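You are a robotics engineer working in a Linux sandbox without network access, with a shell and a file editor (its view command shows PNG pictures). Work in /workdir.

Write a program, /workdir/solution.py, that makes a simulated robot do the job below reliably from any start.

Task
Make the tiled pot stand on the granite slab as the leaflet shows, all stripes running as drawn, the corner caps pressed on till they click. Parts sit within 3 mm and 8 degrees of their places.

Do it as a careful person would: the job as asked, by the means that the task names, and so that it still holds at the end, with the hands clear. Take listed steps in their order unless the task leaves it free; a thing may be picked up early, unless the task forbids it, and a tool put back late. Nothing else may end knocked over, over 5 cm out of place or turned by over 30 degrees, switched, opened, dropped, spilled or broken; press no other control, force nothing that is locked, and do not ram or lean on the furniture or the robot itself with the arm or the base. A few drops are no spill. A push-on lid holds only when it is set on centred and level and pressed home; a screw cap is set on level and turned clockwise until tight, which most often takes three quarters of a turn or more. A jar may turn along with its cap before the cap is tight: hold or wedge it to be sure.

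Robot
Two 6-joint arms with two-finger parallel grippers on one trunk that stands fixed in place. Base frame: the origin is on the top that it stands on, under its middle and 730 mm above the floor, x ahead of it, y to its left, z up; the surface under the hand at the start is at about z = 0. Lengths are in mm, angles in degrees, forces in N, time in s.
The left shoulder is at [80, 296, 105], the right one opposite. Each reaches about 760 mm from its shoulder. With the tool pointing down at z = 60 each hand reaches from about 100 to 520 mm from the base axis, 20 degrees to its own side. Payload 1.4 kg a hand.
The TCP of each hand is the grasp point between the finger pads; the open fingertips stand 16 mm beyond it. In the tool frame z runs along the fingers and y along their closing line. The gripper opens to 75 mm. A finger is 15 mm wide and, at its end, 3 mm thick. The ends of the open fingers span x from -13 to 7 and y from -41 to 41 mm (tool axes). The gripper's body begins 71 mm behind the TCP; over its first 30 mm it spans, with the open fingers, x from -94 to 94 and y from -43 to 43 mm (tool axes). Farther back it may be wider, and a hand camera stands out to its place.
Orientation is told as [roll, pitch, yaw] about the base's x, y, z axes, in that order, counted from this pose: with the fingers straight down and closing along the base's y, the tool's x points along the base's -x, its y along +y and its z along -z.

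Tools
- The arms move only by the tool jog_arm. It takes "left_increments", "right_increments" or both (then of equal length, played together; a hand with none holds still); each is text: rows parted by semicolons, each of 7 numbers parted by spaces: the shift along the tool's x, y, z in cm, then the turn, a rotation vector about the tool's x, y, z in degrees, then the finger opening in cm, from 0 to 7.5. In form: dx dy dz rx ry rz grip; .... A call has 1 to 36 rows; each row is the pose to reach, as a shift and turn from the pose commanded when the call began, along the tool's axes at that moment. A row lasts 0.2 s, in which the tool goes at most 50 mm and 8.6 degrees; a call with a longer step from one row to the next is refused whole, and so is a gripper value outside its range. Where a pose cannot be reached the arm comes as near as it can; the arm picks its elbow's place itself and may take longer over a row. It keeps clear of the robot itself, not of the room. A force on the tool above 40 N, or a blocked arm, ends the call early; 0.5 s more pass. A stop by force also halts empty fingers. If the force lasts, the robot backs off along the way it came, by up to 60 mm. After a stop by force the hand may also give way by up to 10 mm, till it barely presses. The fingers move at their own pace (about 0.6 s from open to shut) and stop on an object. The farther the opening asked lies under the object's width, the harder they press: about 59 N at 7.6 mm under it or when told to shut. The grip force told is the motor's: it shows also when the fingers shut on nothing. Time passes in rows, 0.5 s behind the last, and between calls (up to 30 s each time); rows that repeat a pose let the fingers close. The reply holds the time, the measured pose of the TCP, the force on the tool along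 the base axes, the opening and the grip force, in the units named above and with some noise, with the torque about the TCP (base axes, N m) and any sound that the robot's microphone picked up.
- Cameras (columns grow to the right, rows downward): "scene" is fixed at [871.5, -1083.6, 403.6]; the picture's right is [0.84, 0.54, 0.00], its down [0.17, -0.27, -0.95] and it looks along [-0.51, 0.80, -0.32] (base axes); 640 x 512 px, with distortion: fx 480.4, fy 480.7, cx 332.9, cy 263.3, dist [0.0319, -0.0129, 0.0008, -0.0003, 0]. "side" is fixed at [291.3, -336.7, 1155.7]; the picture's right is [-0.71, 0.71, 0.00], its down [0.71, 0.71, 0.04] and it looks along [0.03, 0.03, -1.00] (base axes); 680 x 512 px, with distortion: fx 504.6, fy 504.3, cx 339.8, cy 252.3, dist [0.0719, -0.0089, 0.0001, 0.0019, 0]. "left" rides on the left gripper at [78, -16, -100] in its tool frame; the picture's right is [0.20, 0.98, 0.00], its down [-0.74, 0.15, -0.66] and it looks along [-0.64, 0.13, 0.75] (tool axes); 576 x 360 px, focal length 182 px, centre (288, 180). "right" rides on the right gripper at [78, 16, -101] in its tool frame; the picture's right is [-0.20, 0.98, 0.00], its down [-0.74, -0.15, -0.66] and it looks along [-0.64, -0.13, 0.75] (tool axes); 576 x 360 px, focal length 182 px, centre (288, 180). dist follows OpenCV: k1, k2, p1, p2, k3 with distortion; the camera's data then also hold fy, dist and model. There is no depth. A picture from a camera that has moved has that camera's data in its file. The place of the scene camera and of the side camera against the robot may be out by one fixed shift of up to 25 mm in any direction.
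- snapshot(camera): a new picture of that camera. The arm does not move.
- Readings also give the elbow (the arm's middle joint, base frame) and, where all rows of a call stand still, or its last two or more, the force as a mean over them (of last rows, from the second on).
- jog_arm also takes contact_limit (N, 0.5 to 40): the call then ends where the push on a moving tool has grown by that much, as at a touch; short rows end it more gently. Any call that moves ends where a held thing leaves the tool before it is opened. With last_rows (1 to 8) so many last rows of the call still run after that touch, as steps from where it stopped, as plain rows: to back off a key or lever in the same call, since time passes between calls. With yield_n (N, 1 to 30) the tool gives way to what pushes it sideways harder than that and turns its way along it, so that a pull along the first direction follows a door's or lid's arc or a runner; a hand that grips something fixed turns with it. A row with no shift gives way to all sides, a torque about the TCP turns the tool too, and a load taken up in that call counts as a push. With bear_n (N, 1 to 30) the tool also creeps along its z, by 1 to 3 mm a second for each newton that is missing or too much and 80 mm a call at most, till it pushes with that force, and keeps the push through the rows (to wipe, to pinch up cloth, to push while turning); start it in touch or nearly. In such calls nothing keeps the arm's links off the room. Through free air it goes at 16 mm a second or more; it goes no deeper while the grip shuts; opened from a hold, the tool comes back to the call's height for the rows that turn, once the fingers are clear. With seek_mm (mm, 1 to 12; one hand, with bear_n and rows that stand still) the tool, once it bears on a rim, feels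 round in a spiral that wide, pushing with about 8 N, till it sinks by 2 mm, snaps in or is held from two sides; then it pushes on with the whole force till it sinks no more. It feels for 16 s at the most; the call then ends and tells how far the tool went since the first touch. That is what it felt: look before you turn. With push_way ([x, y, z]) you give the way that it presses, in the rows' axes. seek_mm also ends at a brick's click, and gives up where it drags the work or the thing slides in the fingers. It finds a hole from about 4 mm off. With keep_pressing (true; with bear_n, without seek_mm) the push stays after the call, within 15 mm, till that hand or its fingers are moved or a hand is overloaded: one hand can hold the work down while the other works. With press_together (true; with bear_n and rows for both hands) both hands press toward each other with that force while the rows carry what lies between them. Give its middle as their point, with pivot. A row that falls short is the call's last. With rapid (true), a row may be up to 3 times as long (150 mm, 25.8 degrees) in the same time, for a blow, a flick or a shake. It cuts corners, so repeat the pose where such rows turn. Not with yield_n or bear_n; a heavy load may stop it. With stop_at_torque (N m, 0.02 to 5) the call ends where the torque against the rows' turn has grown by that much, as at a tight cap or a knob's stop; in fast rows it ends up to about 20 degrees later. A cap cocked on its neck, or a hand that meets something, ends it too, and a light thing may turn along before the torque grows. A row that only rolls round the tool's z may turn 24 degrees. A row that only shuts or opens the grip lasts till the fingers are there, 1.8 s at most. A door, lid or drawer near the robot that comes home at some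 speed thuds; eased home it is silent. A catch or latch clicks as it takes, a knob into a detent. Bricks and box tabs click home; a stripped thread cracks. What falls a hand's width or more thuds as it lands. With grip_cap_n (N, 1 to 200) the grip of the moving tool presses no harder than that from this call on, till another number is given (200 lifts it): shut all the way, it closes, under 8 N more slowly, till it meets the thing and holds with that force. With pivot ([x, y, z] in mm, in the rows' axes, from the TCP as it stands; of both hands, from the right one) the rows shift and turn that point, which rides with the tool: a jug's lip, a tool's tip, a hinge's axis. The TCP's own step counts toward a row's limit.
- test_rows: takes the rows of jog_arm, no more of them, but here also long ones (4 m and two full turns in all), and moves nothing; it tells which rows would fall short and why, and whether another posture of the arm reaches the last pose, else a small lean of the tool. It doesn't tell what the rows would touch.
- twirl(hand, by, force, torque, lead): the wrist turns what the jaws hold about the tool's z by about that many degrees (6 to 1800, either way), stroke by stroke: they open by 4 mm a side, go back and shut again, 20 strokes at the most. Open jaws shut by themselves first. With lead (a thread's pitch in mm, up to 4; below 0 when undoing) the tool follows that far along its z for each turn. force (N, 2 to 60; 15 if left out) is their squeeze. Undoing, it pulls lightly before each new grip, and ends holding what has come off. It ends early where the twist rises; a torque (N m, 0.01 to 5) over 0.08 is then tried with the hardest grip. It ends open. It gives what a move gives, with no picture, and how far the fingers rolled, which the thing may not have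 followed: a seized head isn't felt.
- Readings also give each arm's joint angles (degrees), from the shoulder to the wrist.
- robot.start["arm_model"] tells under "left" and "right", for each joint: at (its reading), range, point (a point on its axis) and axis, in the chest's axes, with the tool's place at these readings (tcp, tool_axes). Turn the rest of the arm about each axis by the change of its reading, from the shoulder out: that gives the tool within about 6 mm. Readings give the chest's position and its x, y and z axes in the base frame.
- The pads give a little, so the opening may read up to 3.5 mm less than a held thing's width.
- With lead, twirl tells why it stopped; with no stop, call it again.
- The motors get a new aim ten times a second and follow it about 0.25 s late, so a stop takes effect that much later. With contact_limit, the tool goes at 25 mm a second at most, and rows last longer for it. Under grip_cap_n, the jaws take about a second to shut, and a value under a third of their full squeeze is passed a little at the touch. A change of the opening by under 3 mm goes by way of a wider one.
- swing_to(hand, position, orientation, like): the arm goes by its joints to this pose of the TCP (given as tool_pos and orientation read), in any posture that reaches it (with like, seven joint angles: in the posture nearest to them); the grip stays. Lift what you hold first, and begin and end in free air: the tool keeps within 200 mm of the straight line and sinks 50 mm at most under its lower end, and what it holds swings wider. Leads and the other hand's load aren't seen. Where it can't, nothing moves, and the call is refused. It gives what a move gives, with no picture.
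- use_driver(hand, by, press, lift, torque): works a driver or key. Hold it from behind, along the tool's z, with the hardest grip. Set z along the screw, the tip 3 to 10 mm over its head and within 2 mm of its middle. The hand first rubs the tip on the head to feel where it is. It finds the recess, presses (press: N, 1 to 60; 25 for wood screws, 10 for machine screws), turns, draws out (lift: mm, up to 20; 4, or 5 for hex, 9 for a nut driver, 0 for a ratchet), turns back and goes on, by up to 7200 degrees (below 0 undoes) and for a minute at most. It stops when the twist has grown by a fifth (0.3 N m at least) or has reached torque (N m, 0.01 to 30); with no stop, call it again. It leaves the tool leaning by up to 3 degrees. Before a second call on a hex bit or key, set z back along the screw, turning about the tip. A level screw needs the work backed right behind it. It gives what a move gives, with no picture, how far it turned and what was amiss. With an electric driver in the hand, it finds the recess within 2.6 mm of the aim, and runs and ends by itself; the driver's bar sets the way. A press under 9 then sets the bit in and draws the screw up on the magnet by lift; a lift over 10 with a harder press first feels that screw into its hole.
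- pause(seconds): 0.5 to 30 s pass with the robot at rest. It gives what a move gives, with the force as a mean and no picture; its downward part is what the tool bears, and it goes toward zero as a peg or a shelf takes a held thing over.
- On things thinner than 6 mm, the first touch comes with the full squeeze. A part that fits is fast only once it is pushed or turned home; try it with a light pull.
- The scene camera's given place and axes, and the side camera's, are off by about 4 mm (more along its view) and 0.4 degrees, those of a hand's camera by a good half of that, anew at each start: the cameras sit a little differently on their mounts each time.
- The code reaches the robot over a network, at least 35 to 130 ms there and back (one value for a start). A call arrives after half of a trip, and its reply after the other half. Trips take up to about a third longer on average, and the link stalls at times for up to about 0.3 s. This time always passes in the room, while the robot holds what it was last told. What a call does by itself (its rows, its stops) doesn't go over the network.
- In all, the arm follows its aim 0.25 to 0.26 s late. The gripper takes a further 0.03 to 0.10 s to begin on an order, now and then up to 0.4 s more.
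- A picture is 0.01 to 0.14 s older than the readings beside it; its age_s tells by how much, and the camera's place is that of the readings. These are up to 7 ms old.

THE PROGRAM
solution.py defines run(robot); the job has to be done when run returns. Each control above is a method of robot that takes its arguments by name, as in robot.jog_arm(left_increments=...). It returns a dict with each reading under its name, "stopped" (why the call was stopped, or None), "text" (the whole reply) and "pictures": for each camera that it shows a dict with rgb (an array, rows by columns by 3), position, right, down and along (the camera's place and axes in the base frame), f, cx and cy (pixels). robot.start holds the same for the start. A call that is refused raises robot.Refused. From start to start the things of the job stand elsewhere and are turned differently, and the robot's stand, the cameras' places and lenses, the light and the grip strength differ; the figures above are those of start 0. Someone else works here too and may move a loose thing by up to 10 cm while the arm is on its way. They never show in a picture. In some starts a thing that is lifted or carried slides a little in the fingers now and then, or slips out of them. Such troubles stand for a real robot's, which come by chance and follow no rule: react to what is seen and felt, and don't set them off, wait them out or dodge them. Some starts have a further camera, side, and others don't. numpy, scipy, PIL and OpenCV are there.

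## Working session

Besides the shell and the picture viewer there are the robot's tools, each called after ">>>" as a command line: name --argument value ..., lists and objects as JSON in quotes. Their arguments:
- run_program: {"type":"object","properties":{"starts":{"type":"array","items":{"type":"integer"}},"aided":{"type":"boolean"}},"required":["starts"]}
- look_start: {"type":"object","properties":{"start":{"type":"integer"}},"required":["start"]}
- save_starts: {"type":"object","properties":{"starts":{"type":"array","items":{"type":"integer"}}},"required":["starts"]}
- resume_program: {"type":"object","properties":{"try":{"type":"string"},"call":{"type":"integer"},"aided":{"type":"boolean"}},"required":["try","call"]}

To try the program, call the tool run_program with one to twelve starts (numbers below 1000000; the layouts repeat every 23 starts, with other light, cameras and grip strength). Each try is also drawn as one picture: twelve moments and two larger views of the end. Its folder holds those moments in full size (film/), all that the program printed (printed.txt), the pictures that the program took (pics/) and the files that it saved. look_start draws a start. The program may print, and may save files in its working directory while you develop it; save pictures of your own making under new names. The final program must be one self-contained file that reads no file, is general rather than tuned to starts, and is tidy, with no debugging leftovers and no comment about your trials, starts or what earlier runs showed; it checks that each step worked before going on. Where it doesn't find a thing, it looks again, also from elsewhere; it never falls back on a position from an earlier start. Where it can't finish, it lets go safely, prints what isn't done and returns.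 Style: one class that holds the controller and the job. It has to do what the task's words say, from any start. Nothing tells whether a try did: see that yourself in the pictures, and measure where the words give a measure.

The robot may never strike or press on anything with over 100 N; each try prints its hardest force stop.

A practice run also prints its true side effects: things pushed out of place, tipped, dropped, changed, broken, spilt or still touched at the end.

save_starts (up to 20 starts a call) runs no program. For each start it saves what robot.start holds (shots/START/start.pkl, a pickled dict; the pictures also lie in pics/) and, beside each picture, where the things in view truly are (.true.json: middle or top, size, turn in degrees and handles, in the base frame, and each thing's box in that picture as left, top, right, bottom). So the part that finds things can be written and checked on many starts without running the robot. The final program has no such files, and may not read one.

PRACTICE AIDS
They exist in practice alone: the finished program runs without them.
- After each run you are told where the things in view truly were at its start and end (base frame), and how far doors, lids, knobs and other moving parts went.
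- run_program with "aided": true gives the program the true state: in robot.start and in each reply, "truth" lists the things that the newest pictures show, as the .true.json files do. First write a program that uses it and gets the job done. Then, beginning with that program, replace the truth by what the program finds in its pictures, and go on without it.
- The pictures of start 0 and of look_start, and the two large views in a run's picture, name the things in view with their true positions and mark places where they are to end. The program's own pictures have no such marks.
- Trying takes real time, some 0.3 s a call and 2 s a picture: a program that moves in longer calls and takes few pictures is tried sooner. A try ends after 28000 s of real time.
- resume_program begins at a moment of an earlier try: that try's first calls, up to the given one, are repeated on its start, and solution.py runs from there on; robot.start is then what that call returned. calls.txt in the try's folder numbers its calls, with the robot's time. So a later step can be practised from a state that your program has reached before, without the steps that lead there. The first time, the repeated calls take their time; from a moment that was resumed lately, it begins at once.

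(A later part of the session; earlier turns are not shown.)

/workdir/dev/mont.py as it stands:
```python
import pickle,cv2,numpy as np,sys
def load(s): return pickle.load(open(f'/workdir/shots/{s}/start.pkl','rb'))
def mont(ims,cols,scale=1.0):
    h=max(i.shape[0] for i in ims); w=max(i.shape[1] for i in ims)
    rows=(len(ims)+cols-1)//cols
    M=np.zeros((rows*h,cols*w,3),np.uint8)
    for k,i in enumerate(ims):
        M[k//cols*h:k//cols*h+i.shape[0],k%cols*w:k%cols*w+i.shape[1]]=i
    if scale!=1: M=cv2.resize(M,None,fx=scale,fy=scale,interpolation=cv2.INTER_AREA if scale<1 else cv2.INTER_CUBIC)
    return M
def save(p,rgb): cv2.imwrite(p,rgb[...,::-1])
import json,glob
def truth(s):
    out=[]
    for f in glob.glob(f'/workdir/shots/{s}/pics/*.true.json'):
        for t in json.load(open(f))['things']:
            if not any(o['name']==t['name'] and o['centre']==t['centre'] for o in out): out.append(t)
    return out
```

```bash
cd /workdir/dev; cat v.sh; for s in 148 152 145 160 199 206 194 198; do echo "== $s"; grep -E 'plan|INJECT|LOST|TURN|SUSPECT|Error|regrip|rod|spot' ../runs/023_start$s/debug.txt | cut -c1-150 | head -40; done
```

```text
#!/bin/bash
# v.sh dir from to [pattern to drop]
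awk -F'[][]' -v a=$2 -v b=$3 '$2>=a && $2<=b' /workdir/runs/$1/debug.txt | grep -Ev "^\[[0-9]+\] (models|${4:-zzz})" | sed -E 's/\[\([0-9]+, .*//; s/ +/ /g; s/\[ /[/g; s/ \]/]/g' | awk '{k=$1 $2 $3; if(k!=p || $2!="no")print; p=k}' | cut -c1-170
== 148
[59] plan {'cap': np.int64(1), 'strip': np.int64(0), 'centre': np.int64(0), 'grey': np.int64(2), 'cream': np.int64(0)}
[82] INJECT cap 1 [  1.52 -98.79  49.37]
[84] LOST cap 10.00 [396.1 -31.9  72.5]
[204] spot [ 210. -210.]
[240] spot [ 210. -210.]
[253] LOST cap 9.10 [ 299.3 -162.8   68.8]
[288] spot [ 210. -210.]
[294] TURN OVER 11.86
[300] regrip 17.20 [ 0.7 -1.4  4.3]
[309] regrip 17.40 [-0.1 -1.1  1.5]
[348] INJECT strip 0 [   5.58 -121.57   48.73]
[350] LOST strip 9.80 [333.4 -23.7  68.2]
[440] INJECT centre 0 [ 0. -0. 48.]
[442] LOST centre 40.20 [342.9  73.9  66.6]
[506] LOST grey 40.00 [529.2 287.3  53. ]
[526] INJECT grey 2 [50.49 49.04 47.04]
[529] LOST grey 39.70 [376.4  82.2  68.5]
[573] INJECT cream 0 [-45.95  72.71  48.38]
[575] LOST cream 39.70 [291.1 129.8  70.4]
    if held is None or plan.get(held.kind) != job.count(held.kind): return plain(arm, path)
== 152
[62] plan {'cap': np.int64(1), 'strip': np.int64(3), 'centre': np.int64(1), 'grey': np.int64(2), 'cream': np.int64(0)}
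[91] INJECT cap 1 [-82.16  83.43  48.16]
[94] LOST cap 9.30 [242.2 232.8  72.7]
[104] spot [270. 330.]
[106] spot [240. 390.]
[109] spot [240. 480.]
[163] spot [180.   0.]
[165] spot [150. -90.]
[168] spot [240. -60.]
[269] INJECT strip 3 [  35.4  -118.37   80.59]
[271] LOST strip 9.60 [333.4  19.7 100.9]
[305] LOST centre 40.00 [357.5 361.2  68.7]
[366] INJECT grey 2 [64.09 86.7  52.37]
[368] LOST grey 39.90 [379.  197.3  65.4]
[410] INJECT cream 0 [-48.91  61.45  48.25]
[412] LOST cream 40.20 [273.2 201.2  70.3]
[462] LOST cream 40.30 [189.7 336.   63.3]
    if held is None or plan.get(held.kind) != job.count(held.kind): return plain(arm, path)
== 145
[56] plan {'cap': np.int64(6), 'strip': np.int64(3), 'centre': np.int64(0), 'grey': np.int64(2), 'cream': np.int64(3)}
[194] INJECT strip 3 [-127.04  -79.32   89.85]
[196] LOST strip 9.90 [ 374.1 -112.8  113.9]
[213] rod [-125.65  -93.32    4.31   61.07  -44.69  206.17] 0.68
[319] rod [-173.63  -99.14    1.21   22.21  -18.83   29.3 ] 0.34
[376] rod [-148.43 -104.6     5.02   48.29  -29.08   32.18] 0.39
[432] rod [-138.01 -110.75   -0.95   63.27  -34.43  201.33] 0.62
[540] rod [-143.31 -107.63    0.95   52.51  -30.78   31.65] 0.54
    if held is None or plan.get(held.kind) != job.count(held.kind): return plain(arm, path)
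== 160
[59] plan {'cap': np.int64(5), 'strip': np.int64(1), 'centre': np.int64(1), 'grey': np.int64(3), 'cream': np.int64(2)}
[168] INJECT strip 1 [ -0.  -89.5  48. ]
[170] LOST strip 10.00 [ 330.6 -228.7   66.7]
[331] INJECT grey 3 [96.32 55.3  49.13]
[334] LOST grey 40.10 [ 386.4 -115.7   71.4]
    if held is None or plan.get(held.kind) != job.count(held.kind): return plain(arm, path)
== 199
[56] plan {'cap': np.int64(1), 'strip': np.int64(3), 'centre': np.int64(0), 'grey': np.int64(3), 'cream': np.int64(0)}
[82] INJECT cap 1 [-91.23  93.44  48.24]
[84] LOST cap 9.60 [ 242.7 -101.4   65.9]
[129] spot [ 240. -270.]
[133] TURN OVER 0.05
[139] regrip 18.00 [-0.9 -0.3  1.7]
[148] regrip 17.40 [ 0.  -0.8  1.1]
[261] INJECT strip 3 [-54.62 -50.64  68.79]
[264] LOST strip 9.50 [428.5 -30.2  74.9]
[282] rod [-124.04  -26.75   20.9   155.66   18.28  -51.9 ] 0.53
[293] spot [ 240. -270.]
[326] INJECT centre 0 [ 0. -0. 48.]
[328] LOST centre 40.00 [344.6 -16.1  71. ]
[408] INJECT grey 3 [ 13.33 -24.22  49.59]
[411] LOST grey 39.80 [340.7 -61.4  75.7]
[454] INJECT cream 0 [75.8  44.56 48.7 ]
[456] LOST cream 40.20 [289.9  35.9  72.9]
    if held is None or plan.get(held.kind) != job.count(held.kind): return plain(arm, path)
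== 206
[57] plan {'cap': np.int64(3), 'strip': np.int64(0), 'centre': np.int64(0), 'grey': np.int64(3), 'cream': np.int64(0)}
[131] INJECT cap 3 [51.24 46.79 48.45]
[133] LOST cap 9.50 [396.9 -48.5  72.8]
[163] spot [ 210. -390.]
[274] spot [ 150. -450.]
[278] TURN OVER -12.42
[278] spot [ 210. -420.]
[280] TURN OVER -12.42
[280] spot [ 240. -480.]
[282] TURN OVER -12.42
[282] spot [ 300. -420.]
[285] TURN OVER -12.42
[285] spot [ 300. -510.]
[287] TURN OVER -12.42
[287] spot [ 360. -420.]
[290] TURN OVER -12.42
    raise RuntimeError(f"one {NAMES[kind]} could not be found or put in its place")
RuntimeError: one corner cap could not be found or put in its place
[290] spot [ 210. -360.]
[292] spot [ 180. -420.]
[294] spot [ 360. -360.]
== 194
[57] plan {'cap': np.int64(5), 'strip': np.int64(2), 'centre': np.int64(0), 'grey': np.int64(1), 'cream': np.int64(0)}
[182] INJECT strip 2 [ -16.53 -140.72   93.13]
[184] LOST strip 9.90 [303.4 -44.5 114.1]
[240] spot [210. -90.]
[241] spot [ 180. -150.]
[242] spot [ 270. -120.]
[245] spot [ 240. -330.]
[246] spot [ 240. -240.]
[247] spot [ 240. -180.]
[250] spot [ 300. -270.]
[253] spot [ 300. -210.]
[256] spot [ 360. -240.]
[259] spot [ 330. -150.]
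[262] spot [ 390. -180.]
[265] spot [150. -90.]
[266] spot [ 120. -150.]
[267] spot [180. -30.]
[268] spot [ 180. -210.]
[269] spot [ 450. -180.]
[270] spot [ 390. -120.]
    raise RuntimeError(f"there is no room to set the {NAMES[kind]} down")
RuntimeError: there is no room to set the edge strip down
== 198
[61] plan {'cap': np.int64(3), 'strip': np.int64(0), 'centre': np.int64(0), 'grey': np.int64(1), 'cream': np.int64(2)}
[126] INJECT cap 3 [ 89.5 -89.5  48. ]
[129] LOST cap 9.20 [421.7  60.7  73.4]
[164] spot [270. 420.]
[168] TURN OVER 0.01
[174] LOST cap 9.30 [272.4 439.9  20. ]
[174] regrip 9.30 [ 0.4 -0.6  0.6]
    raise RuntimeError(f"there is no room to set the {NAMES[kind]} down")
RuntimeError: there is no room to set the corner cap down
```

```bash
cd /workdir/dev; ./v.sh 023_start194 182 280 'descend|fingers'
```

```text
[182] INJECT strip 2 [-16.53 -140.72 93.13]
[184] LOST strip 9.90 [303.4 -44.5 114.1]
[193] slab [-1.16 -0.12 -0.24 0.28 -0.01 0.15] 606 0.94 
[193] JUDGE strip [-7.75 -2.56 -1.47 0.04 0.35 0.29] 0.64 0.06 False
[193] judge free strip [-3.45 0.16 -5.55 3.83 0.67 0.42] 0.71 0.05
[193] search slab strip 10
[193] choose strip left [315.11 -140.02] tilt 22.00 5.45
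[196] part strip [-3.55 -0.84 -1.48 -0.5 0.81 -0.44] z -1.79 0.99 1.00
[199] part strip [1.14 1.07 1.84 0.4 -0.58 0.33] z 0.02 0.85 0.99
[199] pick miss [1.73 -0.73 0.09] [1.1 1.2 1.4]
[200] closed 17.00
[205] held [0.34 -0.18 -0.3 0.03 0.25 0.13] 1.00 [0.45 -0.24 -0.54 0.04 0.4 0.05] 1.00 0.86
[205] slab [1.43 0.7 0.2 -0.26 0.08 0.13] 413 0.90 
[205] MISS strip 6 [-0.89 2.42 31.53 0.61 -1.37 0.39] [0.9 -0.7 -0.5]
[208] held [0.39 -0.24 -0.5 -0.03 0.27 0.15] 1.00 [0.52 -0.31 -0.75 -0.12 0.44 0.11] 1.00 0.85
[208] slab [-0.77 -1.04 0.02 0.12 -0.01 -0.16] 400 0.89 
[208] MISS strip 2 [0.26 -1.13 11.97 0.33 -0.04 0.45] [0.6 0.2 0.9]
[210] held [0.44 -0.2 -0.54 0. 0.32 0.08] 1.00 [0.61 -0.26 -0.81 -0.01 0.56 -0.01] 1.00 0.82
[210] slab [-0.03 -0.09 -0.27 0.02 0.02 -0.02] 394 0.90 
[210] MISS strip 2 [0.05 -0.65 4.25 -0.19 -0.01 0.01] [1.1 1.2 5.3]
[211] opened 25.80 [4.11 0.66 0.49]
[214] slab [0.55 0.67 0.37 -0.21 0.03 0.1] 398 0.83 
[214] slab sought (array([0.54, 0.67, 0.37, -0.22, 0.03, 0.1]), np.int64(397), np.float64(0.8322851153039832), 
[214] JUDGE strip [-1.79 -2.3 0.6 0.02 0.43 -0.23] 0.76 1.00 True
[214] choose strip right [40.46 -185.12] tilt 12.00 7.73
[216] no route right [12. -16. 62. 80. 90. 0.] [143.94 -18. 136.74 68.62 98.83 -38.1]
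[216] choose strip right [40.46 -185.12] tilt 24.00 7.62
[216] no route right [12. -16. 62. 80. 90. 0.] [150.39 -6.85 133.86 71.28 104.73 -29.88]
[216] choose strip right [40.46 -185.12] tilt 12.00 31.73
[216] no route right [12. -16. 62. 80. 90. 0.] [143.94 -18. 136.74 68.62 98.83 -38.1]
[216] choose strip right [40.46 -185.12] tilt 24.00 32.62
[216] shove strip right [40.46 -185.12] [32.96 47.72 0.] 0.00 [-72.36 -20.68 2.5]
[218] part strip [4.24 -3.67 4.08 0.07 0.04 -10.27] z -0.18 0.45 0.83
[220] pressed [-6.4 -9.1 11.1] [20.09 -18.66 1.17] [16.51 21.9 -1.17] [32.96 47.72 0.]
[221] refused jog_arm row 1 steps farther than a row can; nothing moved
[222] refused jog_arm row 1 steps farther than a row can; nothing moved
[223] part strip [-0. -1.66 -0.02 0. -0. 2.84] z -0.02 0.29 0.00
[223] near [(array([2.85, -168.89]), True, 0.6550757884979248), (array([49.1, -169.7]), False, 1.0)]
[223] choose strip right [49.1 -169.7] tilt 24.00 33.81
[224] refused jog_arm row 1 steps farther than a row can; nothing moved
[225] refused jog_arm row 1 steps farther than a row can; nothing moved
[227] part strip [-28.36 6.09 -2.39 0.06 0.09 -4.28] z -2.74 0.19 0.11
[227] near [(array([63.42, -151.98]), False, 0.9247311827956989)]
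[229] part strip [-1.96 -1.04 3.53 -0.1 0.24 0.11] z 0.98 0.89 1.00
[229] pick miss [3.23 0.53 -2.83] [-1. 0.6 4.6]
[231] part strip [0.12 -0.14 0.17 0.01 -0.17 -0.01] z 1.15 0.94 1.00
[231] pick miss [0. -0.6 1.09] [0. -0.3 0.2]
[233] part strip [-0.09 -0.24 -0.06 0.07 0.01 -0.02] z 1.09 0.93 1.00
[233] pick miss [0.12 -1.34 0.64] [-0.4 1.2 0.3]
[234] closed 16.90
[236] stopped right None ["right hand out of reach, approached as far as the arm can:row 4 (row 4: the arm would meet the robot's body; short by 12.0 mm and 1.0 degrees)"
[237] stopped right None ["right hand out of reach, approached as far as the arm can:row 1 (row 1: the arm would meet the robot's body; short by 14.0 mm and 2.0 degrees)"
[237] follow short [43.47 -53.29 62.16 13.32 -8.13 60.58]
[238] refused swing_to it found no way there; nothing moved
[239] stopped right None ["right hand out of reach, approached as far as the arm can:row 1 (row 1: the arm would meet the robot's body; short by 8.0 mm and 1.0 degrees)"]
[240] follow short [43.43 -53.28 62.15 13.31 -8.12 60.54]
[240] spot [210. -90.]
[241] refused swing_to it found no way there; nothing moved
[241] no route right [117.01 -8.62 124.16 77.79 105.59 -42.94] [23.78 -3.3 131.88 54.01 66.53 85.79]
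[241] spot [180. -150.]
[242] refused swing_to it found no way there; nothing moved
[242] no route right [117.01 -8.62 124.16 77.79 105.59 -42.94] [9.83 -11.93 139.42 61.29 68.21 70.68]
[242] spot [270. -120.]
[243] refused swing_to it found no way there; nothing moved
[244] stopped right None ["right hand out of reach, approached as far as the arm can:row 1 (row 1: the arm would meet the robot's body; short by 9.0 mm and 1.0 degrees)"]
[245] follow short [43.62 -12.6 -0.03 21.82 -8.56 29.86]
[245] spot [240. -330.]
[246] refused swing_to it found no way there; nothing moved
[246] no route right [117.01 -8.62 124.16 77.79 105.59 -42.94] [-55.27 -11.13 138.85 62.97 69.71 65.39]
[246] spot [240. -240.]
[247] refused swing_to it found no way there; nothing moved
[247] no route right [117.01 -8.62 124.16 77.79 105.59 -42.94] [-24.26 -9.74 137.85 62.32 69.25 66.4]
[247] spot [240. -180.]
[248] refused swing_to it found no way there; nothing moved
[249] stopped right None ["right hand out of reach, approached as far as the arm can:row 1 (row 1: the arm would meet the robot's body; short by 9.0 mm and 1.0 degrees)"]
[250] follow short [40.64 1.71 -13.48 19.58 -8.25 26.64]
[250] spot [300. -270.]
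[251] refused swing_to it found no way there; nothing moved
[252] stopped right None ["right hand out of reach, approached as far as the arm can:row 1 (row 1: the arm would meet the robot's body; short by 9.0 mm and 2.0 degrees)"]
[253] follow short [73.02 -3.96 -8.91 21.46 -8.59 29.2]
[253] spot [300. -210.]
[254] refused swing_to it found no way there; nothing moved
[255] stopped right None ["right hand out of reach, approached as far as the arm can:row 1 (row 1: the arm would meet the robot's body; short by 10.0 mm and 0.0 degrees)"
[256] follow short [63.36 -14.67 1.8 17.52 -7.25 18.85]
[256] spot [360. -240.]
[257] refused swing_to it found no way there; nothing moved
[258] stopped right None ["right hand out of reach, approached as far as the arm can:row 1 (row 1: the arm would meet the robot's body; short by 11.0 mm and 0.0 degrees)"
[259] follow short [76.75 -17.41 5.06 22.67 -8.93 33.26]
[259] spot [330. -150.]
[260] refused swing_to it found no way there; nothing moved
[261] stopped right None ["right hand out of reach, approached as far as the arm can:row 1 (row 1: the arm would meet the robot's body; short by 9.0 mm and 0.0 degrees)"]
[262] follow short [58.44 -10.56 -2.29 28.55 -9.12 46.]
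[262] spot [390. -180.]
[263] refused swing_to it found no way there; nothing moved
[264] stopped right None ["right hand out of reach, approached as far as the arm can:row 3 (row 3: the arm would meet the robot's body; short by 27.0 mm and 5.0 degrees)"
[265] stopped right None ["right hand out of reach, approached as far as the arm can:row 1 (row 1: the arm would meet the robot's body; short by 3.0 mm and 0.0 degrees)"]
[265] follow short [71.33 -31.95 16.02 23.67 -8.39 27.42]
[265] spot [150. -90.]
[266] refused swing_to it found no way there; nothing moved
[266] no route right [116.17 -10.11 118.15 84.57 105.7 -43.8] [66.69 29.88 91.42 81.67 88.24 8.75]
[266] spot [120. -150.]
[267] refused swing_to it found no way there; nothing moved
[267] no route right [116.17 -10.11 118.15 84.57 105.7 -43.8] [39.16 4.31 125.26 69.28 75.91 39.23]
[267] spot [180. -30.]
[268] refused swing_to it found no way there; nothing moved
[268] no route right [116.17 -10.11 118.15 84.57 105.7 -43.8] [40.49 -4.42 132.77 46.54 66.53 104.13]
[268] spot [180. -210.]
[269] refused swing_to it found no way there; nothing moved
[269] no route right [116.17 -10.11 118.15 84.57 105.7 -43.8] [-9.05 -9.36 137.99 67.15 72.63 51.07]
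[269] spot [450. -180.]
[270] refused swing_to it found no way there; nothing moved
[270] no route right [116.17 -10.11 118.15 84.57 105.7 -43.8] [-1.95 27.97 93.38 59.12 66.58 90.47]
[270] spot [390. -120.]
[271] refused swing_to it found no way there; nothing moved
[272] stopped right None ["right hand out of reach, approached as far as the arm can:row 1 (row 1: the arm would meet the robot's body; short by 8.0 mm and 0.0 degrees)"]
[273] follow short [62.93 -23.59 4.88 36.46 -8.7 51.61]
[273] Traceback (most recent call last):
[274] stopped right None ["right hand out of reach, approached as far as the arm can:row 1 (row 1: the arm would meet the robot's body; short by 3.0 mm and 1.0 degrees)"]
[275] stopped right None ["right hand out of reach, approached as far as the arm can:row 1 (row 1: the arm would meet the robot's body; short by 3.0 mm and 1.0 degrees)"]
[276] heard thud 4
[276] opened 26.10 [-0.1 0.1 -0.01]
[277] refused swing_to it found no way there; nothing moved
[279] cpu 109.38 rss 438
```

```bash
cd /workdir/dev; ./v.sh 023_start206 131 303 'descend|fingers|slab \[' | cut -c1-150 | head -150
```

```text
[131] INJECT cap 3 [51.24 46.79 48.45]
[133] LOST cap 9.50 [396.9 -48.5 72.8]
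[139] JUDGE cap [6.93 -2.25 0.77 0.04 0.17 0.] 0.32 0.00 False
[139] judge free cap [1.83 -4.37 -4.46 -2.48 10.27 -0.06] 0.38 0.20
[139] search slab cap 14
[141] JUDGE cap [2.93 2.64 0.22 0.01 -0.03 -0.] 0.42 0.13 False
[141] judge free cap [3.16 2.86 1.38 1.73 -3.14 -0.02] 0.52 0.14
[141] search slab cap 14
[143] JUDGE cap [-2.42 0.93 -0.35 0. 0.06 -0.] 0.46 0.35 False
[143] judge free cap [-1.28 4.67 -2.4 2.73 1.25 0.01] 0.50 0.26
[143] search slab cap 15
[143] choose cap right [393.19 -134.09] tilt 12.00 -91.62
[145] part cap [-1.22 2.31 -1.33 -0.38 3.5 0.01] z 8.61 0.38 0.62
[145] choose cap right [389.72 -124.75] tilt 12.00 -66.65
[147] part cap [3.61 -0.62 -3.11 0.12 -5. -0.] z 8.11 0.70 0.99
[150] part cap [0.77 1.04 -9.45 -2.6 6.55 0.14] z 6.55 0.43 0.99
[150] choose cap right [389.47 -124.15] tilt 12.00 -92.35
[155] part cap [0.42 4.08 7.68 1.22 -0.59 -0.01] z 19.39 0.38 0.29
[155] shove cap right [396.63 -132.13] [53.41 15.86 0.] 0.00 [0. 0. 11.]
[157] part cap [-4.88 -0.79 0.1 0.13 -1.44 0.] z 4.86 0.30 0.45
[157] choose cap right [386.34 -129.29] tilt 12.00 -94.43
[159] part cap [1.54 -0.95 -4.78 4.26 -0.08 -0.01] z 17.02 0.50 1.00
[161] part cap [-0.47 2.01 -1.33 1.59 -1.35 -0.01] z 16.66 0.50 1.00
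[161] pick miss [-0.37 -2.4 0.41] [0. 0. 0.2]
[162] closed 18.90
[163] spot [210. -390.]
[165] held [-1.63 -0.25 0.01 -0.04 0.46 0.03] 0.42 [-2.99 -1.26 0.82 -0.02 -1.63 -0.03] 0.48 0.98
[167] opened 26.10 [-0.16 -0.37 0.8]
[168] choose cap right [249.09 -396.87] tilt 0.00 4.68
[170] part cap [-0. -0. -0.25 -0. 0.02 -0.] z 0.00 0.00 0.00
[170] near []
[170] choose cap right [211.6 -389.85] tilt 0.00 4.62
[172] part cap [0.95 -1.6 -1.16 -0.01 -0. -0.] z -1.48 0.42 0.97
[172] near [(array([210.35, -390.83]), False, 0.5)]
[174] part cap [-1.84 1.65 4.06 -0.04 -0.14 -0.] z 3.56 0.38 0.97
[174] near []
[177] search cap right 45.13 14
[179] search cap right 9.57 15
[179] choose cap right [208.6 -390.01] tilt 0.00 4.62
[181] part cap [-0. -0. 0.04 0.01 -0.06 -0.] z 0.00 0.00 0.00
[181] near []
[183] search cap right 22.67 15
[183] choose cap right [118.5 -414.09] tilt 12.00 6.20
[185] part cap [2.5 -3.51 -2.32 -0.06 0.06 -0.] z -2.33 0.42 0.88
[185] near []
[187] search cap right 17.13 14
[191] search cap right 3.44 14
[196] search cap left 2.80 14
[199] search cap left 2.37 14
[204] search cap right 1.77 14
[208] search cap left 1.16 14
[210] search cap left 1.09 14
[218] near []
[218] glimpse cap [-4.75 -1043.44] None
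[218] search cap right 0.63 14
[220] search cap right 0.57 14
[224] search cap left 0.42 14
[226] search cap left 0.44 14
[228] search cap left 0.19 14
[231] search cap left 0.15 14
[236] search cap right 0.14 14
[238] JUDGE cap [0.6 1.7 -0.01 -0.05 0.04 0.] 0.48 0.26 False
[238] judge free cap [0.89 1.07 0.55 -2.49 -0.24 -0.03] 0.36 0.23
[238] search slab cap 14
[240] JUDGE cap [4.56 -5.1 0.71 0.07 0.14 0.] 0.65 0.00 False
[240] judge free cap [1.58 -5.21 2.65 0.71 1.76 -0.] 0.54 0.00
[240] search slab cap 14
[242] JUDGE cap [-5.68 -2.23 -1.09 -0.04 0.01 -0.] 0.36 0.06 False
[242] judge free cap [-5.12 0.89 -5.03 -4.68 0.09 0.01] 0.46 0.12
[242] search slab cap 14
[244] JUDGE cap [5.12 1.89 -0.1 -0.01 -0.03 0.] 0.38 0.12 False
[244] judge free cap [5.2 2.04 -1.86 1.07 -4.22 -0.02] 0.46 0.17
[244] search slab cap 14
[248] JUDGE cap [5.79 1.64 -0.19 0.05 -0.04 0.] 0.38 0.06 False
[248] judge free cap [3.07 5.01 0.79 3. -0.81 -0.01] 0.34 0.00
[248] search slab cap 14
[250] search cap right 36.99 15
[250] choose cap right [119.84 -415.74] tilt 12.00 5.93
[252] part cap [1.8 -0.11 -1.51 0.02 -0.02 -0.] z -1.30 0.58 0.94
[254] part cap [-1.53 0.87 1.24 0.04 0.01 0.] z -0.06 0.50 0.99
[254] pick miss [0.31 -0.76 -1.69] [-0.3 1.2 1.]
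[255] closed 17.10
[258] held [0.32 1.33 0.63 -0.03 -0.08 -0.04] 0.52 [-6.45 0.32 5.33 -0.09 12.71 -0.04] 0.52 0.98
[258] MISS cap 6 [-1.38 3.7 32.05 -0.64 -0.6 -0.8] [1.2 0.5 -0.2]
[260] held [-1.83 2.16 0.22 -0. 0.21 -0.02] 0.45 [-6.32 0.19 5.06 0. 15.35 -0.] 0.61 0.85
[260] MISS cap 2 [3.16 -0.54 13.56 0.06 0.39 0.58] [1.8 0.3 0.2]
[262] held [-2.69 0.58 -0.14 -0. -0.5 -0.01] 0.55 [-3.5 0.12 1.18 0.01 -0.23 0.] 0.48 0.81
[262] MISS cap 2 [1.62 -1.46 6.39 -0.22 0.09 0.41] [-1.4 1. 5.6]
[264] held [-2.69 0.56 -0.15 0. -0.46 -0.] 0.55 [-3.42 0.05 1.1 0.04 -0.74 0.02] 0.50 0.81
[264] MISS cap 2 [0.79 1.06 10.98 -0.18 -0.13 -0.28] [-0.3 -0.1 0.9]
[266] held [-2.62 0.37 -0.19 0.02 -0.36 0.01] 0.53 [-3.7 0.17 1.37 -0. 1.79 -0.] 0.43 0.78
[266] MISS cap 2 [0.05 -0.74 6.69 0.55 1.82 0.2] [-0.6 1.9 6.9]
[267] stopped right None []
[268] held [-1.04 0.85 0.13 -0.02 0.04 -0.02] 0.40 [-3.27 -0.08 0.89 0.03 -0.73 0.01] 0.50 0.91
[268] MISS cap 2 [-3.35 -1.01 6.78 -1.83 7.88 0.28] [0.9 2.1 7.2]
[272] held [-2.55 0.22 -0.2 0.01 -0.28 0.01] 0.68 [-3.46 0.08 1.29 0.01 -0.17 0.] 0.62 0.78
[272] MISS cap 2 [2.44 0.34 10.09 -0.59 -0.98 0.] [0.2 0.3 0.5]
[274] held [-2.61 0.39 -0.18 0.01 -0.36 0.01] 0.53 [-3.29 0.04 1.03 0.03 -1.04 0.01] 0.45 0.80
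[274] MISS cap 2 [0.8 -0.66 6.73 0.89 1.71 0.42] [-1.4 -0.3 6.6]
[274] spot [150. -450.]
[278] TURN OVER -12.42
[278] spot [210. -420.]
[280] TURN OVER -12.42
[280] spot [240. -480.]
[282] TURN OVER -12.42
[282] spot [300. -420.]
[285] TURN OVER -12.42
[285] spot [300. -510.]
[287] TURN OVER -12.42
[287] spot [360. -420.]
[290] TURN OVER -12.42
[290] Traceback (most recent call last):
[290] spot [210. -360.]
[292] spot [180. -420.]
[294] spot [360. -360.]
[298] stopped right None []
[299] opened 25.50 [-0.39 -0.18 -0.77]
[303] cpu 184.28 rss 580
```

```bash
cd /workdir/dev; cat shw.py; cat t89.py; cat off.py; ./v.sh 023_start198 126 236 'descend|fingers|slab \[|judge free' | cut -c1-150 | head -120
```

```text
from off import *
import off; off.debug=lambda *a:0
# shw.py run:call,call ... -> pictures with the known parts drawn in
ims=[]
for a in sys.argv[1:]:
    t,c=a.split(':');d=rundir(t if '_' in t else f'*_start{t}')
    for j,i,v in at_calls(d,[int(x) for x in c.split(',')]):
        im=np.clip(v.image*1.2,0,255).astype(np.uint8).copy()
        for p in j.parts+j.on_slab():
            px=project(carry(inverse(v.camera)@p.pose,outline(p.kind)+(0,0,11)))
            for u in px: cv2.circle(im,tuple(np.round(u).astype(int)),1,(255,0,0),-1)
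        cv2.putText(im,f'{t}:{i} {v.q.round(0)}',(2,14),0,.5,(0,255,0));ims.append(im)
save('a.png',mont(ims,min(3,len(ims))))
from off import *
ims=[]
for a in sys.argv[1:]:
    s,calls=a.split(':'); L=readlog(rundir(s if '_' in s else '02?_start'+s),False)
    for i in map(int,calls.split(',')):
        while L[i][0]!='snapshot': i+=1
        im=np.clip(pic(L,i)[:270,60:516]*1.15,0,255).astype(np.uint8);cv2.putText(im,f'{s}:{i}',(2,14),0,.5,(0,255,0));ims.append(im)
save('a.png',mont(ims,3))
# offline helpers: from off import *
import glob,pickle,sys,os,time
exec(''.join(open(f).read() for f in sorted(glob.glob('/workdir/dev/src/*.py')))+open('/workdir/dev/harness.py').read())
from mont import mont,save,truth
def rundir(t): return sorted(glob.glob(f'/workdir/runs/{t}') or glob.glob(f'/workdir/runs/*_start{t}'))[-1]
def readlog(d,decode=True):
    L=[];f=open(d+'/log.pk','rb')
    while True:
        try: n,k,r=pickle.load(f)
        except Exception: break
        if isinstance(r,dict) and decode:
            for p in r['pictures'].values(): p['rgb']=cv2.imdecode(p['rgb'],1)
        L.append((n,k,r))
    return L
class End(BaseException): pass
class Replay:
    class Refused(Exception): pass
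    def __init__(s,d,until=10**9): s.L=readlog(d,False);s.start=s.L[0][2];s.i=0;s.until=until
    def __getattr__(s,n):
        def f(**k):
            s.i+=1;_DBG.n=s.i
            if s.i>=len(s.L) or s.i>s.until: raise End
            m,kk,r=s.L[s.i]
            if m!=n: print('diverged',s.i,m,n);raise End
            if isinstance(r,str): raise s.Refused(r)
            r=dict(r);r['pictures']={c:dict(p,rgb=cv2.imdecode(p['rgb'],1)) for c,p in r['pictures'].items()}
            return r
        return f
def campose(p):
    T=shift(*p['position']);T[:3,:3]=Rotation.from_matrix(np.array([p['right'],p['down'],p['along']]).T).as_matrix();return T
def dots(im,px,c,s=1):
    for u in px.reshape(-1,2):
        x,y=np.round((u+.5)*s-.5).astype(int)
        if 0<=x<im.shape[1] and 0<=y<im.shape[0]: im[y,x]=c
def state(d,name='end'):
    j=PotStandBuilder.__new__(PotStandBuilder);j.__dict__.update(pickle.load(open(f'{d}/state_{name}.pk','rb')));upgrade(j);return j
import re
KN={'brass corner cap':'cap','walnut edge strip':'strip','brown centre tile':'centre','grey striped tile':'grey','cream striped tile':'cream','granite slab':'slab'}
def world_truth(s,j):
    T=truth(s%23);S=[t for t in T if 'slab' in t['name']][0];A=flat(*S['centre'][:2],S['yaw'])
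    A=A@spin(2,90*round((heading(j.slab)-heading(A))/90));M=j.slab@inverse(A)
    return [(KN[t['name']],M@flat(*t['centre'][:2],t['yaw'])) for t in T if t['name'] in KN and 'slab' not in t['name']]
def thaw(j,v):
    v.image=v.image.astype(np.float32);j.situate(v);return v
def pic(L,i): 
    p=list(L[i][2]['pictures'].values())[0]['rgb'];return p if p.ndim==3 else cv2.imdecode(p,1)
def zoom(L,calls,box=(215,110,365,230),s=2.5,cols=3,f='a.png'):
    ims=[]
    for i in calls:
        im=cv2.resize(pic(L,i)[box[1]:box[3],box[0]:box[2]],None,fx=s,fy=s,interpolation=cv2.INTER_CUBIC);cv2.putText(im,str(i),(2,14),0,.5,(0,255,0));ims.append(im)
    save(f,mont(ims,cols))
def views_of(d,calls=None,j=None):
    """re-creates views from a log; yields (i, name, reply or view)"""
    R=Replay(d);j=j or PotStandBuilder(R);j.robot=R;j.read(R.start)
    for i,(n,k,r) in enumerate(R.L):
        if i==0 or isinstance(r,str): continue
        if n=='snapshot':
            if k['camera'] in SIDES and (calls is None or i in calls): R.i=i-1;yield j,i,j.look(j.arms[k['camera']=='right'])
        elif 'clock' in r: j.read(r)
def states(d): return sorted(int(re.findall(r'_(\d+)\.pk',f)[0]) for f in glob.glob(d+'/state_*.pk') if re.findall(r'_(\d+)\.pk',f))
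def at_calls(d,calls):
    """yields (job state before the step, call, view) for snapshot calls"""
    S=states(d)
    for j0,i,v in views_of(d,calls,state(d,'end')):
        j=state(d,max(x for x in S if x<i));arm=j.arms[v.arm.name=='right'];v.held=arm.held;v.arm=arm;j.situate(v)
        yield j,i,v
def overlay(v,fits,box=(188,70,388,230),s=4):
    im=cv2.resize(np.clip(v.image*1.3,0,255).astype(np.uint8),None,fx=s,fy=s,interpolation=cv2.INTER_CUBIC)
    for P,e,met in fits:
        for u,m in zip(project(carry(P,e[:,:3])),met): cv2.circle(im,tuple(np.round((u+.5)*s-.5).astype(int)),1,(0,255,0) if m else (255,0,0),-1)
    return im[box[1]*s:box[3]*s,box[0]*s:box[2]*s]
[126] INJECT cap 3 [89.5 -89.5 48.]
[129] LOST cap 9.20 [421.7 60.7 73.4]
[133] choose cap left [382.72 31.66] tilt 0.00 6.92
[139] part cap [-0.18 1.98 1.86 -0.07 -0.04 -0.] z 2.13 0.42 0.91
[139] near [(array([382.01, 28.89]), False, 0.7)]
[142] part cap [1.51 1.34 2.36 -0.05 -0. -0.] z 1.87 0.76 1.00
[142] pick miss [-0.85 -1.5 -0.24] [0. -0.1 0.5]
[143] closed 16.90
[148] held [1.2 0.46 0.68 0.04 0.54 0.] 0.46 [-1.77 -0.24 -1.93 -0.09 23.59 -0.01] 0.91 0.82
[148] MISS cap 6 [-0.59 -1.74 23.76 0.59 1.05 -0.] [0.6 -0.6 -0.3]
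[150] held [1.87 0.07 0.47 -0. 0.27 0.] 0.62 [-1.64 -0.11 -1.9 -0.07 22.78 -0.] 0.78 0.93
[150] MISS cap 2 [0.54 2.24 14.61 -0.4 -0.12 0.43] [-0.1 0. 1.2]
[152] held [1.17 0.72 0.7 0.04 0.43 0.] 0.57 [-1.2 -0.28 -2.73 -0.09 23.47 -0.01] 0.87 0.96
[152] MISS cap 2 [1.67 -0.65 8.45 1.29 -0.5 -0.32] [1.1 -1.2 10.3]
[154] held [1.39 0.42 0.66 0.03 0.5 0.] 0.52 [-1.33 -0.23 -2.21 -0.08 22.63 -0.] 0.91 0.97
[154] MISS cap 2 [0.25 0.84 11.15 0.1 -0.06 -0.05] [0.7 -0.2 -0.5]
[156] held [1.18 0.56 0.69 0.03 0.59 0.] 0.61 [-1.4 -0.24 -2.13 -0.07 22.65 -0.] 0.91 0.95
[156] MISS cap 2 [1.92 0.6 8.55 0.52 -0.58 0.1] [0.6 -1.3 9.1]
[157] stopped left None []
[158] held [1.13 0.36 0.7 0.03 0.47 0.] 0.50 [-1.22 -0.43 -2.84 -0.13 24.32 -0.02] 0.91 0.95
[158] MISS cap 2 [3.01 0.92 8.8 1.82 -3.43 -0.85] [-2.5 -0.1 6.7]
[162] held [1.19 0.67 0.69 0.03 0.51 0.] 0.52 [-1.3 -0.26 -2.67 -0.13 23.58 -0.01] 0.92 0.97
[162] MISS cap 2 [-0.19 1.23 10.27 0.01 0.41 0.06] [0.6 0.7 0.2]
[164] held [1.2 0.5 0.79 0.03 0.34 0.] 0.58 [-1.28 -0.26 -2.54 -0.11 23.15 -0.01] 0.91 0.97
[164] MISS cap 2 [-0.34 2.41 8.51 0.7 -0.2 -0.21] [0.9 -2.2 8.4]
[164] spot [270. 420.]
[167] held [1.51 0.43 0.78 -0. 0.06 0.] 0.52 [-1.23 -0.32 -2.53 -0.08 22.96 -0.01] 0.95 0.96
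[168] TURN OVER 0.01
[174] LOST cap 9.30 [272.4 439.9 20.]
[174] regrip 9.30 [0.4 -0.6 0.6]
[180] choose cap left [267.29 398.45] tilt 0.00 6.20
[182] part cap [2.86 0.25 -2.11 0.01 -0.07 0.] z -1.23 0.38 0.80
[182] near []
[184] search cap left 32.12 14
[184] choose cap left [267.98 397.13] tilt 0.00 6.20
[186] part cap [1.03 2.42 -2.69 0.03 -0.09 0.] z -2.18 0.46 0.93
[188] part cap [1.56 1.36 -0.87 -0.04 0.06 -0.] z -3.05 0.42 0.94
[188] near [(array([270.04, 397.11]), False, 0.46)]
[188] pick miss [-0.75 1.74 -2.33] [0.1 -0.2 0.4]
[190] part cap [-0.59 -0.13 0.68 0.03 -0.05 -0.] z 0.59 0.62 0.90
[190] pick miss [2.09 -0.31 -0.86] [0.5 -0.5 0.2]
[191] closed 10.50
[192] choose cap left [269.45 396.97] tilt 0.00 6.21
[195] part cap [0.24 4.64 -2.47 -0. 0.05 -0.] z -1.88 0.44 0.88
[195] near []
[195] choose cap left [271.64 398.74] tilt 0.00 6.22
[197] part cap [0.26 -1.07 3.17 -0.06 -0.05 0.] z 2.57 0.48 0.99
[199] part cap [2.61 -2.65 -2.98 0.04 0.01 -0.] z -0.40 0.52 0.96
[199] pick miss [-2.4 1.49 3.54] [-1. 0. 0.6]
[201] part cap [0.26 -0.1 0.11 0.02 0.06 -0.] z -0.29 0.50 0.97
[201] pick miss [2.15 -1.12 -1.89] [0. 0.3 0.7]
[202] closed 16.40
[205] held [1.29 -0.67 0.07 0.01 -0.05 -0.] 0.52 [1.18 -0.53 -6.53 0.09 24.67 -0.01] 0.52 0.30
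[205] MISS cap 6 [1.01 -2.47 32.33 -0.48 0.43 -0.42] [-2.3 1.3 -0.8]
[207] held [-0.49 -1.02 0.1 -0.03 -0.05 -0.] 0.33 [-0.33 1.1 -3.02 0.08 17.06 -0.] 0.35 0.19
[207] MISS cap 2 [1.48 -1.05 14.49 0.2 -0.08 -0.06] [1.8 -0.7 3.2]
[209] held [1.42 -2.17 0.28 0. -0.03 -0.] 0.48 [-0.41 -0. -3.68 0.04 32.24 -0.01] 0.50 0.38
[209] MISS cap 2 [-3.92 0.76 13.28 -0.45 0.78 -0.22] [0.2 0.2 9.9]
[211] held [0.87 -2.5 0.28 -0.02 0.45 -0.01] 0.36 [-0.59 -0.72 -3.31 -0.01 35.18 -0.02] 0.52 0.31
[211] MISS cap 2 [-0.9 -1.17 14.34 -0.02 0.55 0.12] [0.7 -0.8 3.5]
[213] held [0.89 -2.4 0.27 -0.02 0.48 -0.01] 0.36 [-0.18 -0.22 -4.18 0.01 32.96 -0.02] 0.48 0.31
[213] MISS cap 2 [-1.95 -0.28 13.8 -0.69 0.84 -0.25] [0.5 0.6 9.7]
[215] held [0.67 -2.18 0.3 0.01 0.2 -0.01] 0.43 [-0.31 -0.27 -3.98 0.01 33.79 -0.] 0.55 0.29
[215] MISS cap 2 [-0.69 -0.95 14.3 -0.54 -0.11 0.12] [0.8 -1. 3.6]
[217] held [0.86 -2.33 0.27 -0.02 0.43 -0.01] 0.39 [-0.37 -0.14 -3.8 0.04 33.17 -0.01] 0.48 0.30
[217] MISS cap 2 [-1.98 -0.54 13.75 -0.24 1.04 -0.22] [1.2 0.1 9.5]
[220] held [-0.58 1.44 -0.31 0.01 -0.12 0.] 0.58 [0.88 1.04 -3.61 0.07 11.79 -0.] 0.26 0.10
[220] MISS cap 6 [0.39 0.81 33.33 -0.32 0.5 -0.22] [-0.5 1.4 -1.5]
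[222] held [-0.39 -1.24 0.08 -0.03 0.18 -0.] 0.43 [-4.91 -0.05 7.05 -0.15 54.33 -0.03] 0.81 0.20
[222] MISS cap 2 [-8.54 5.35 14.91 34.89 41.64 0.19] [0.7 0.7 2.8]
[223] held [0.08 -0.02 -0.25 -0.05 0.66 0.28] 0.77 [4.71 -0.31 -2.11 -0.19 -7.9 0.51] 0.89 0.30
[223] MISS cap 2 [-8.76 5.56 15.29 35.46 42.04 -0.05] [0.7 0.7 2.8]
[224] held [0.11 -0.03 -0.27 -0.05 0.64 0.29] 0.81 [4.9 -0.38 -2.39 -0.2 -7.87 0.49] 0.86 0.35
[224] MISS cap 2 [-8.82 5.57 15.31 35.44 42.02 -0.06] [0.7 0.7 2.8]
[225] held [-0.01 0.18 -0.14 -0.03 0.56 0.16] 0.81 [0.4 -0. -0.84 -0.01 1.6 0.03] 0.23 0.27
[225] MISS cap 2 [-8.61 5.62 15.17 35.32 42.02 0.05] [0.7 0.7 2.8]
[226] held [-0.04 0.19 -0.08 -0.03 0.55 0.19] 0.85 [0.21 0.07 -0.6 -0.09 1.18 0.22] 0.81 0.27
[226] MISS cap 2 [-8.59 5.61 15.11 35.33 42. 0.02] [0.7 0.7 2.8]
[227] held [0.02 0.1 -0.17 -0.04 0.63 0.22] 0.77 [4.91 -0.38 -2.42 -0.2 -7.88 0.49] 0.86 0.32
[227] MISS cap 2 [-8.72 5.6 15.18 35.4 42.05 -0.] [0.7 0.7 2.8]
[228] held [0.02 0.09 -0.18 -0.04 0.63 0.22] 0.77 [0.64 -0.14 -1.18 -0.02 2.05 0.05] 0.29 0.36
[228] MISS cap 2 [-8.77 5.61 15.18 35.4 42.05 -0.01] [0.7 0.7 2.8]
[229] held [-0.03 0.19 -0.11 -0.03 0.58 0.16] 0.81 [5. -0.43 -2.7 -0.2 -7.55 0.49] 0.89 0.26
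[229] MISS cap 2 [-8.68 5.64 15.12 35.32 42.04 0.04] [0.7 0.7 2.8]
[230] held [0.05 0.12 -0.2 -0.04 0.6 0.23] 0.77 [-0.46 -0.06 0.66 -0.15 8.57 0.3] 0.62 0.32
[230] MISS cap 2 [-8.8 5.67 15.22 35.37 42.03 -0.04] [0.7 0.7 2.8]
[230] Traceback (most recent call last):
[231] stopped left stopped in row 7 (left hand): the force on the tool changed by as much as was asked; the commanded pose now lies on the row's line,
[232] opened 26.70 [1.33 -0.29 -0.91]
[236] cpu 103.01 rss 557
```

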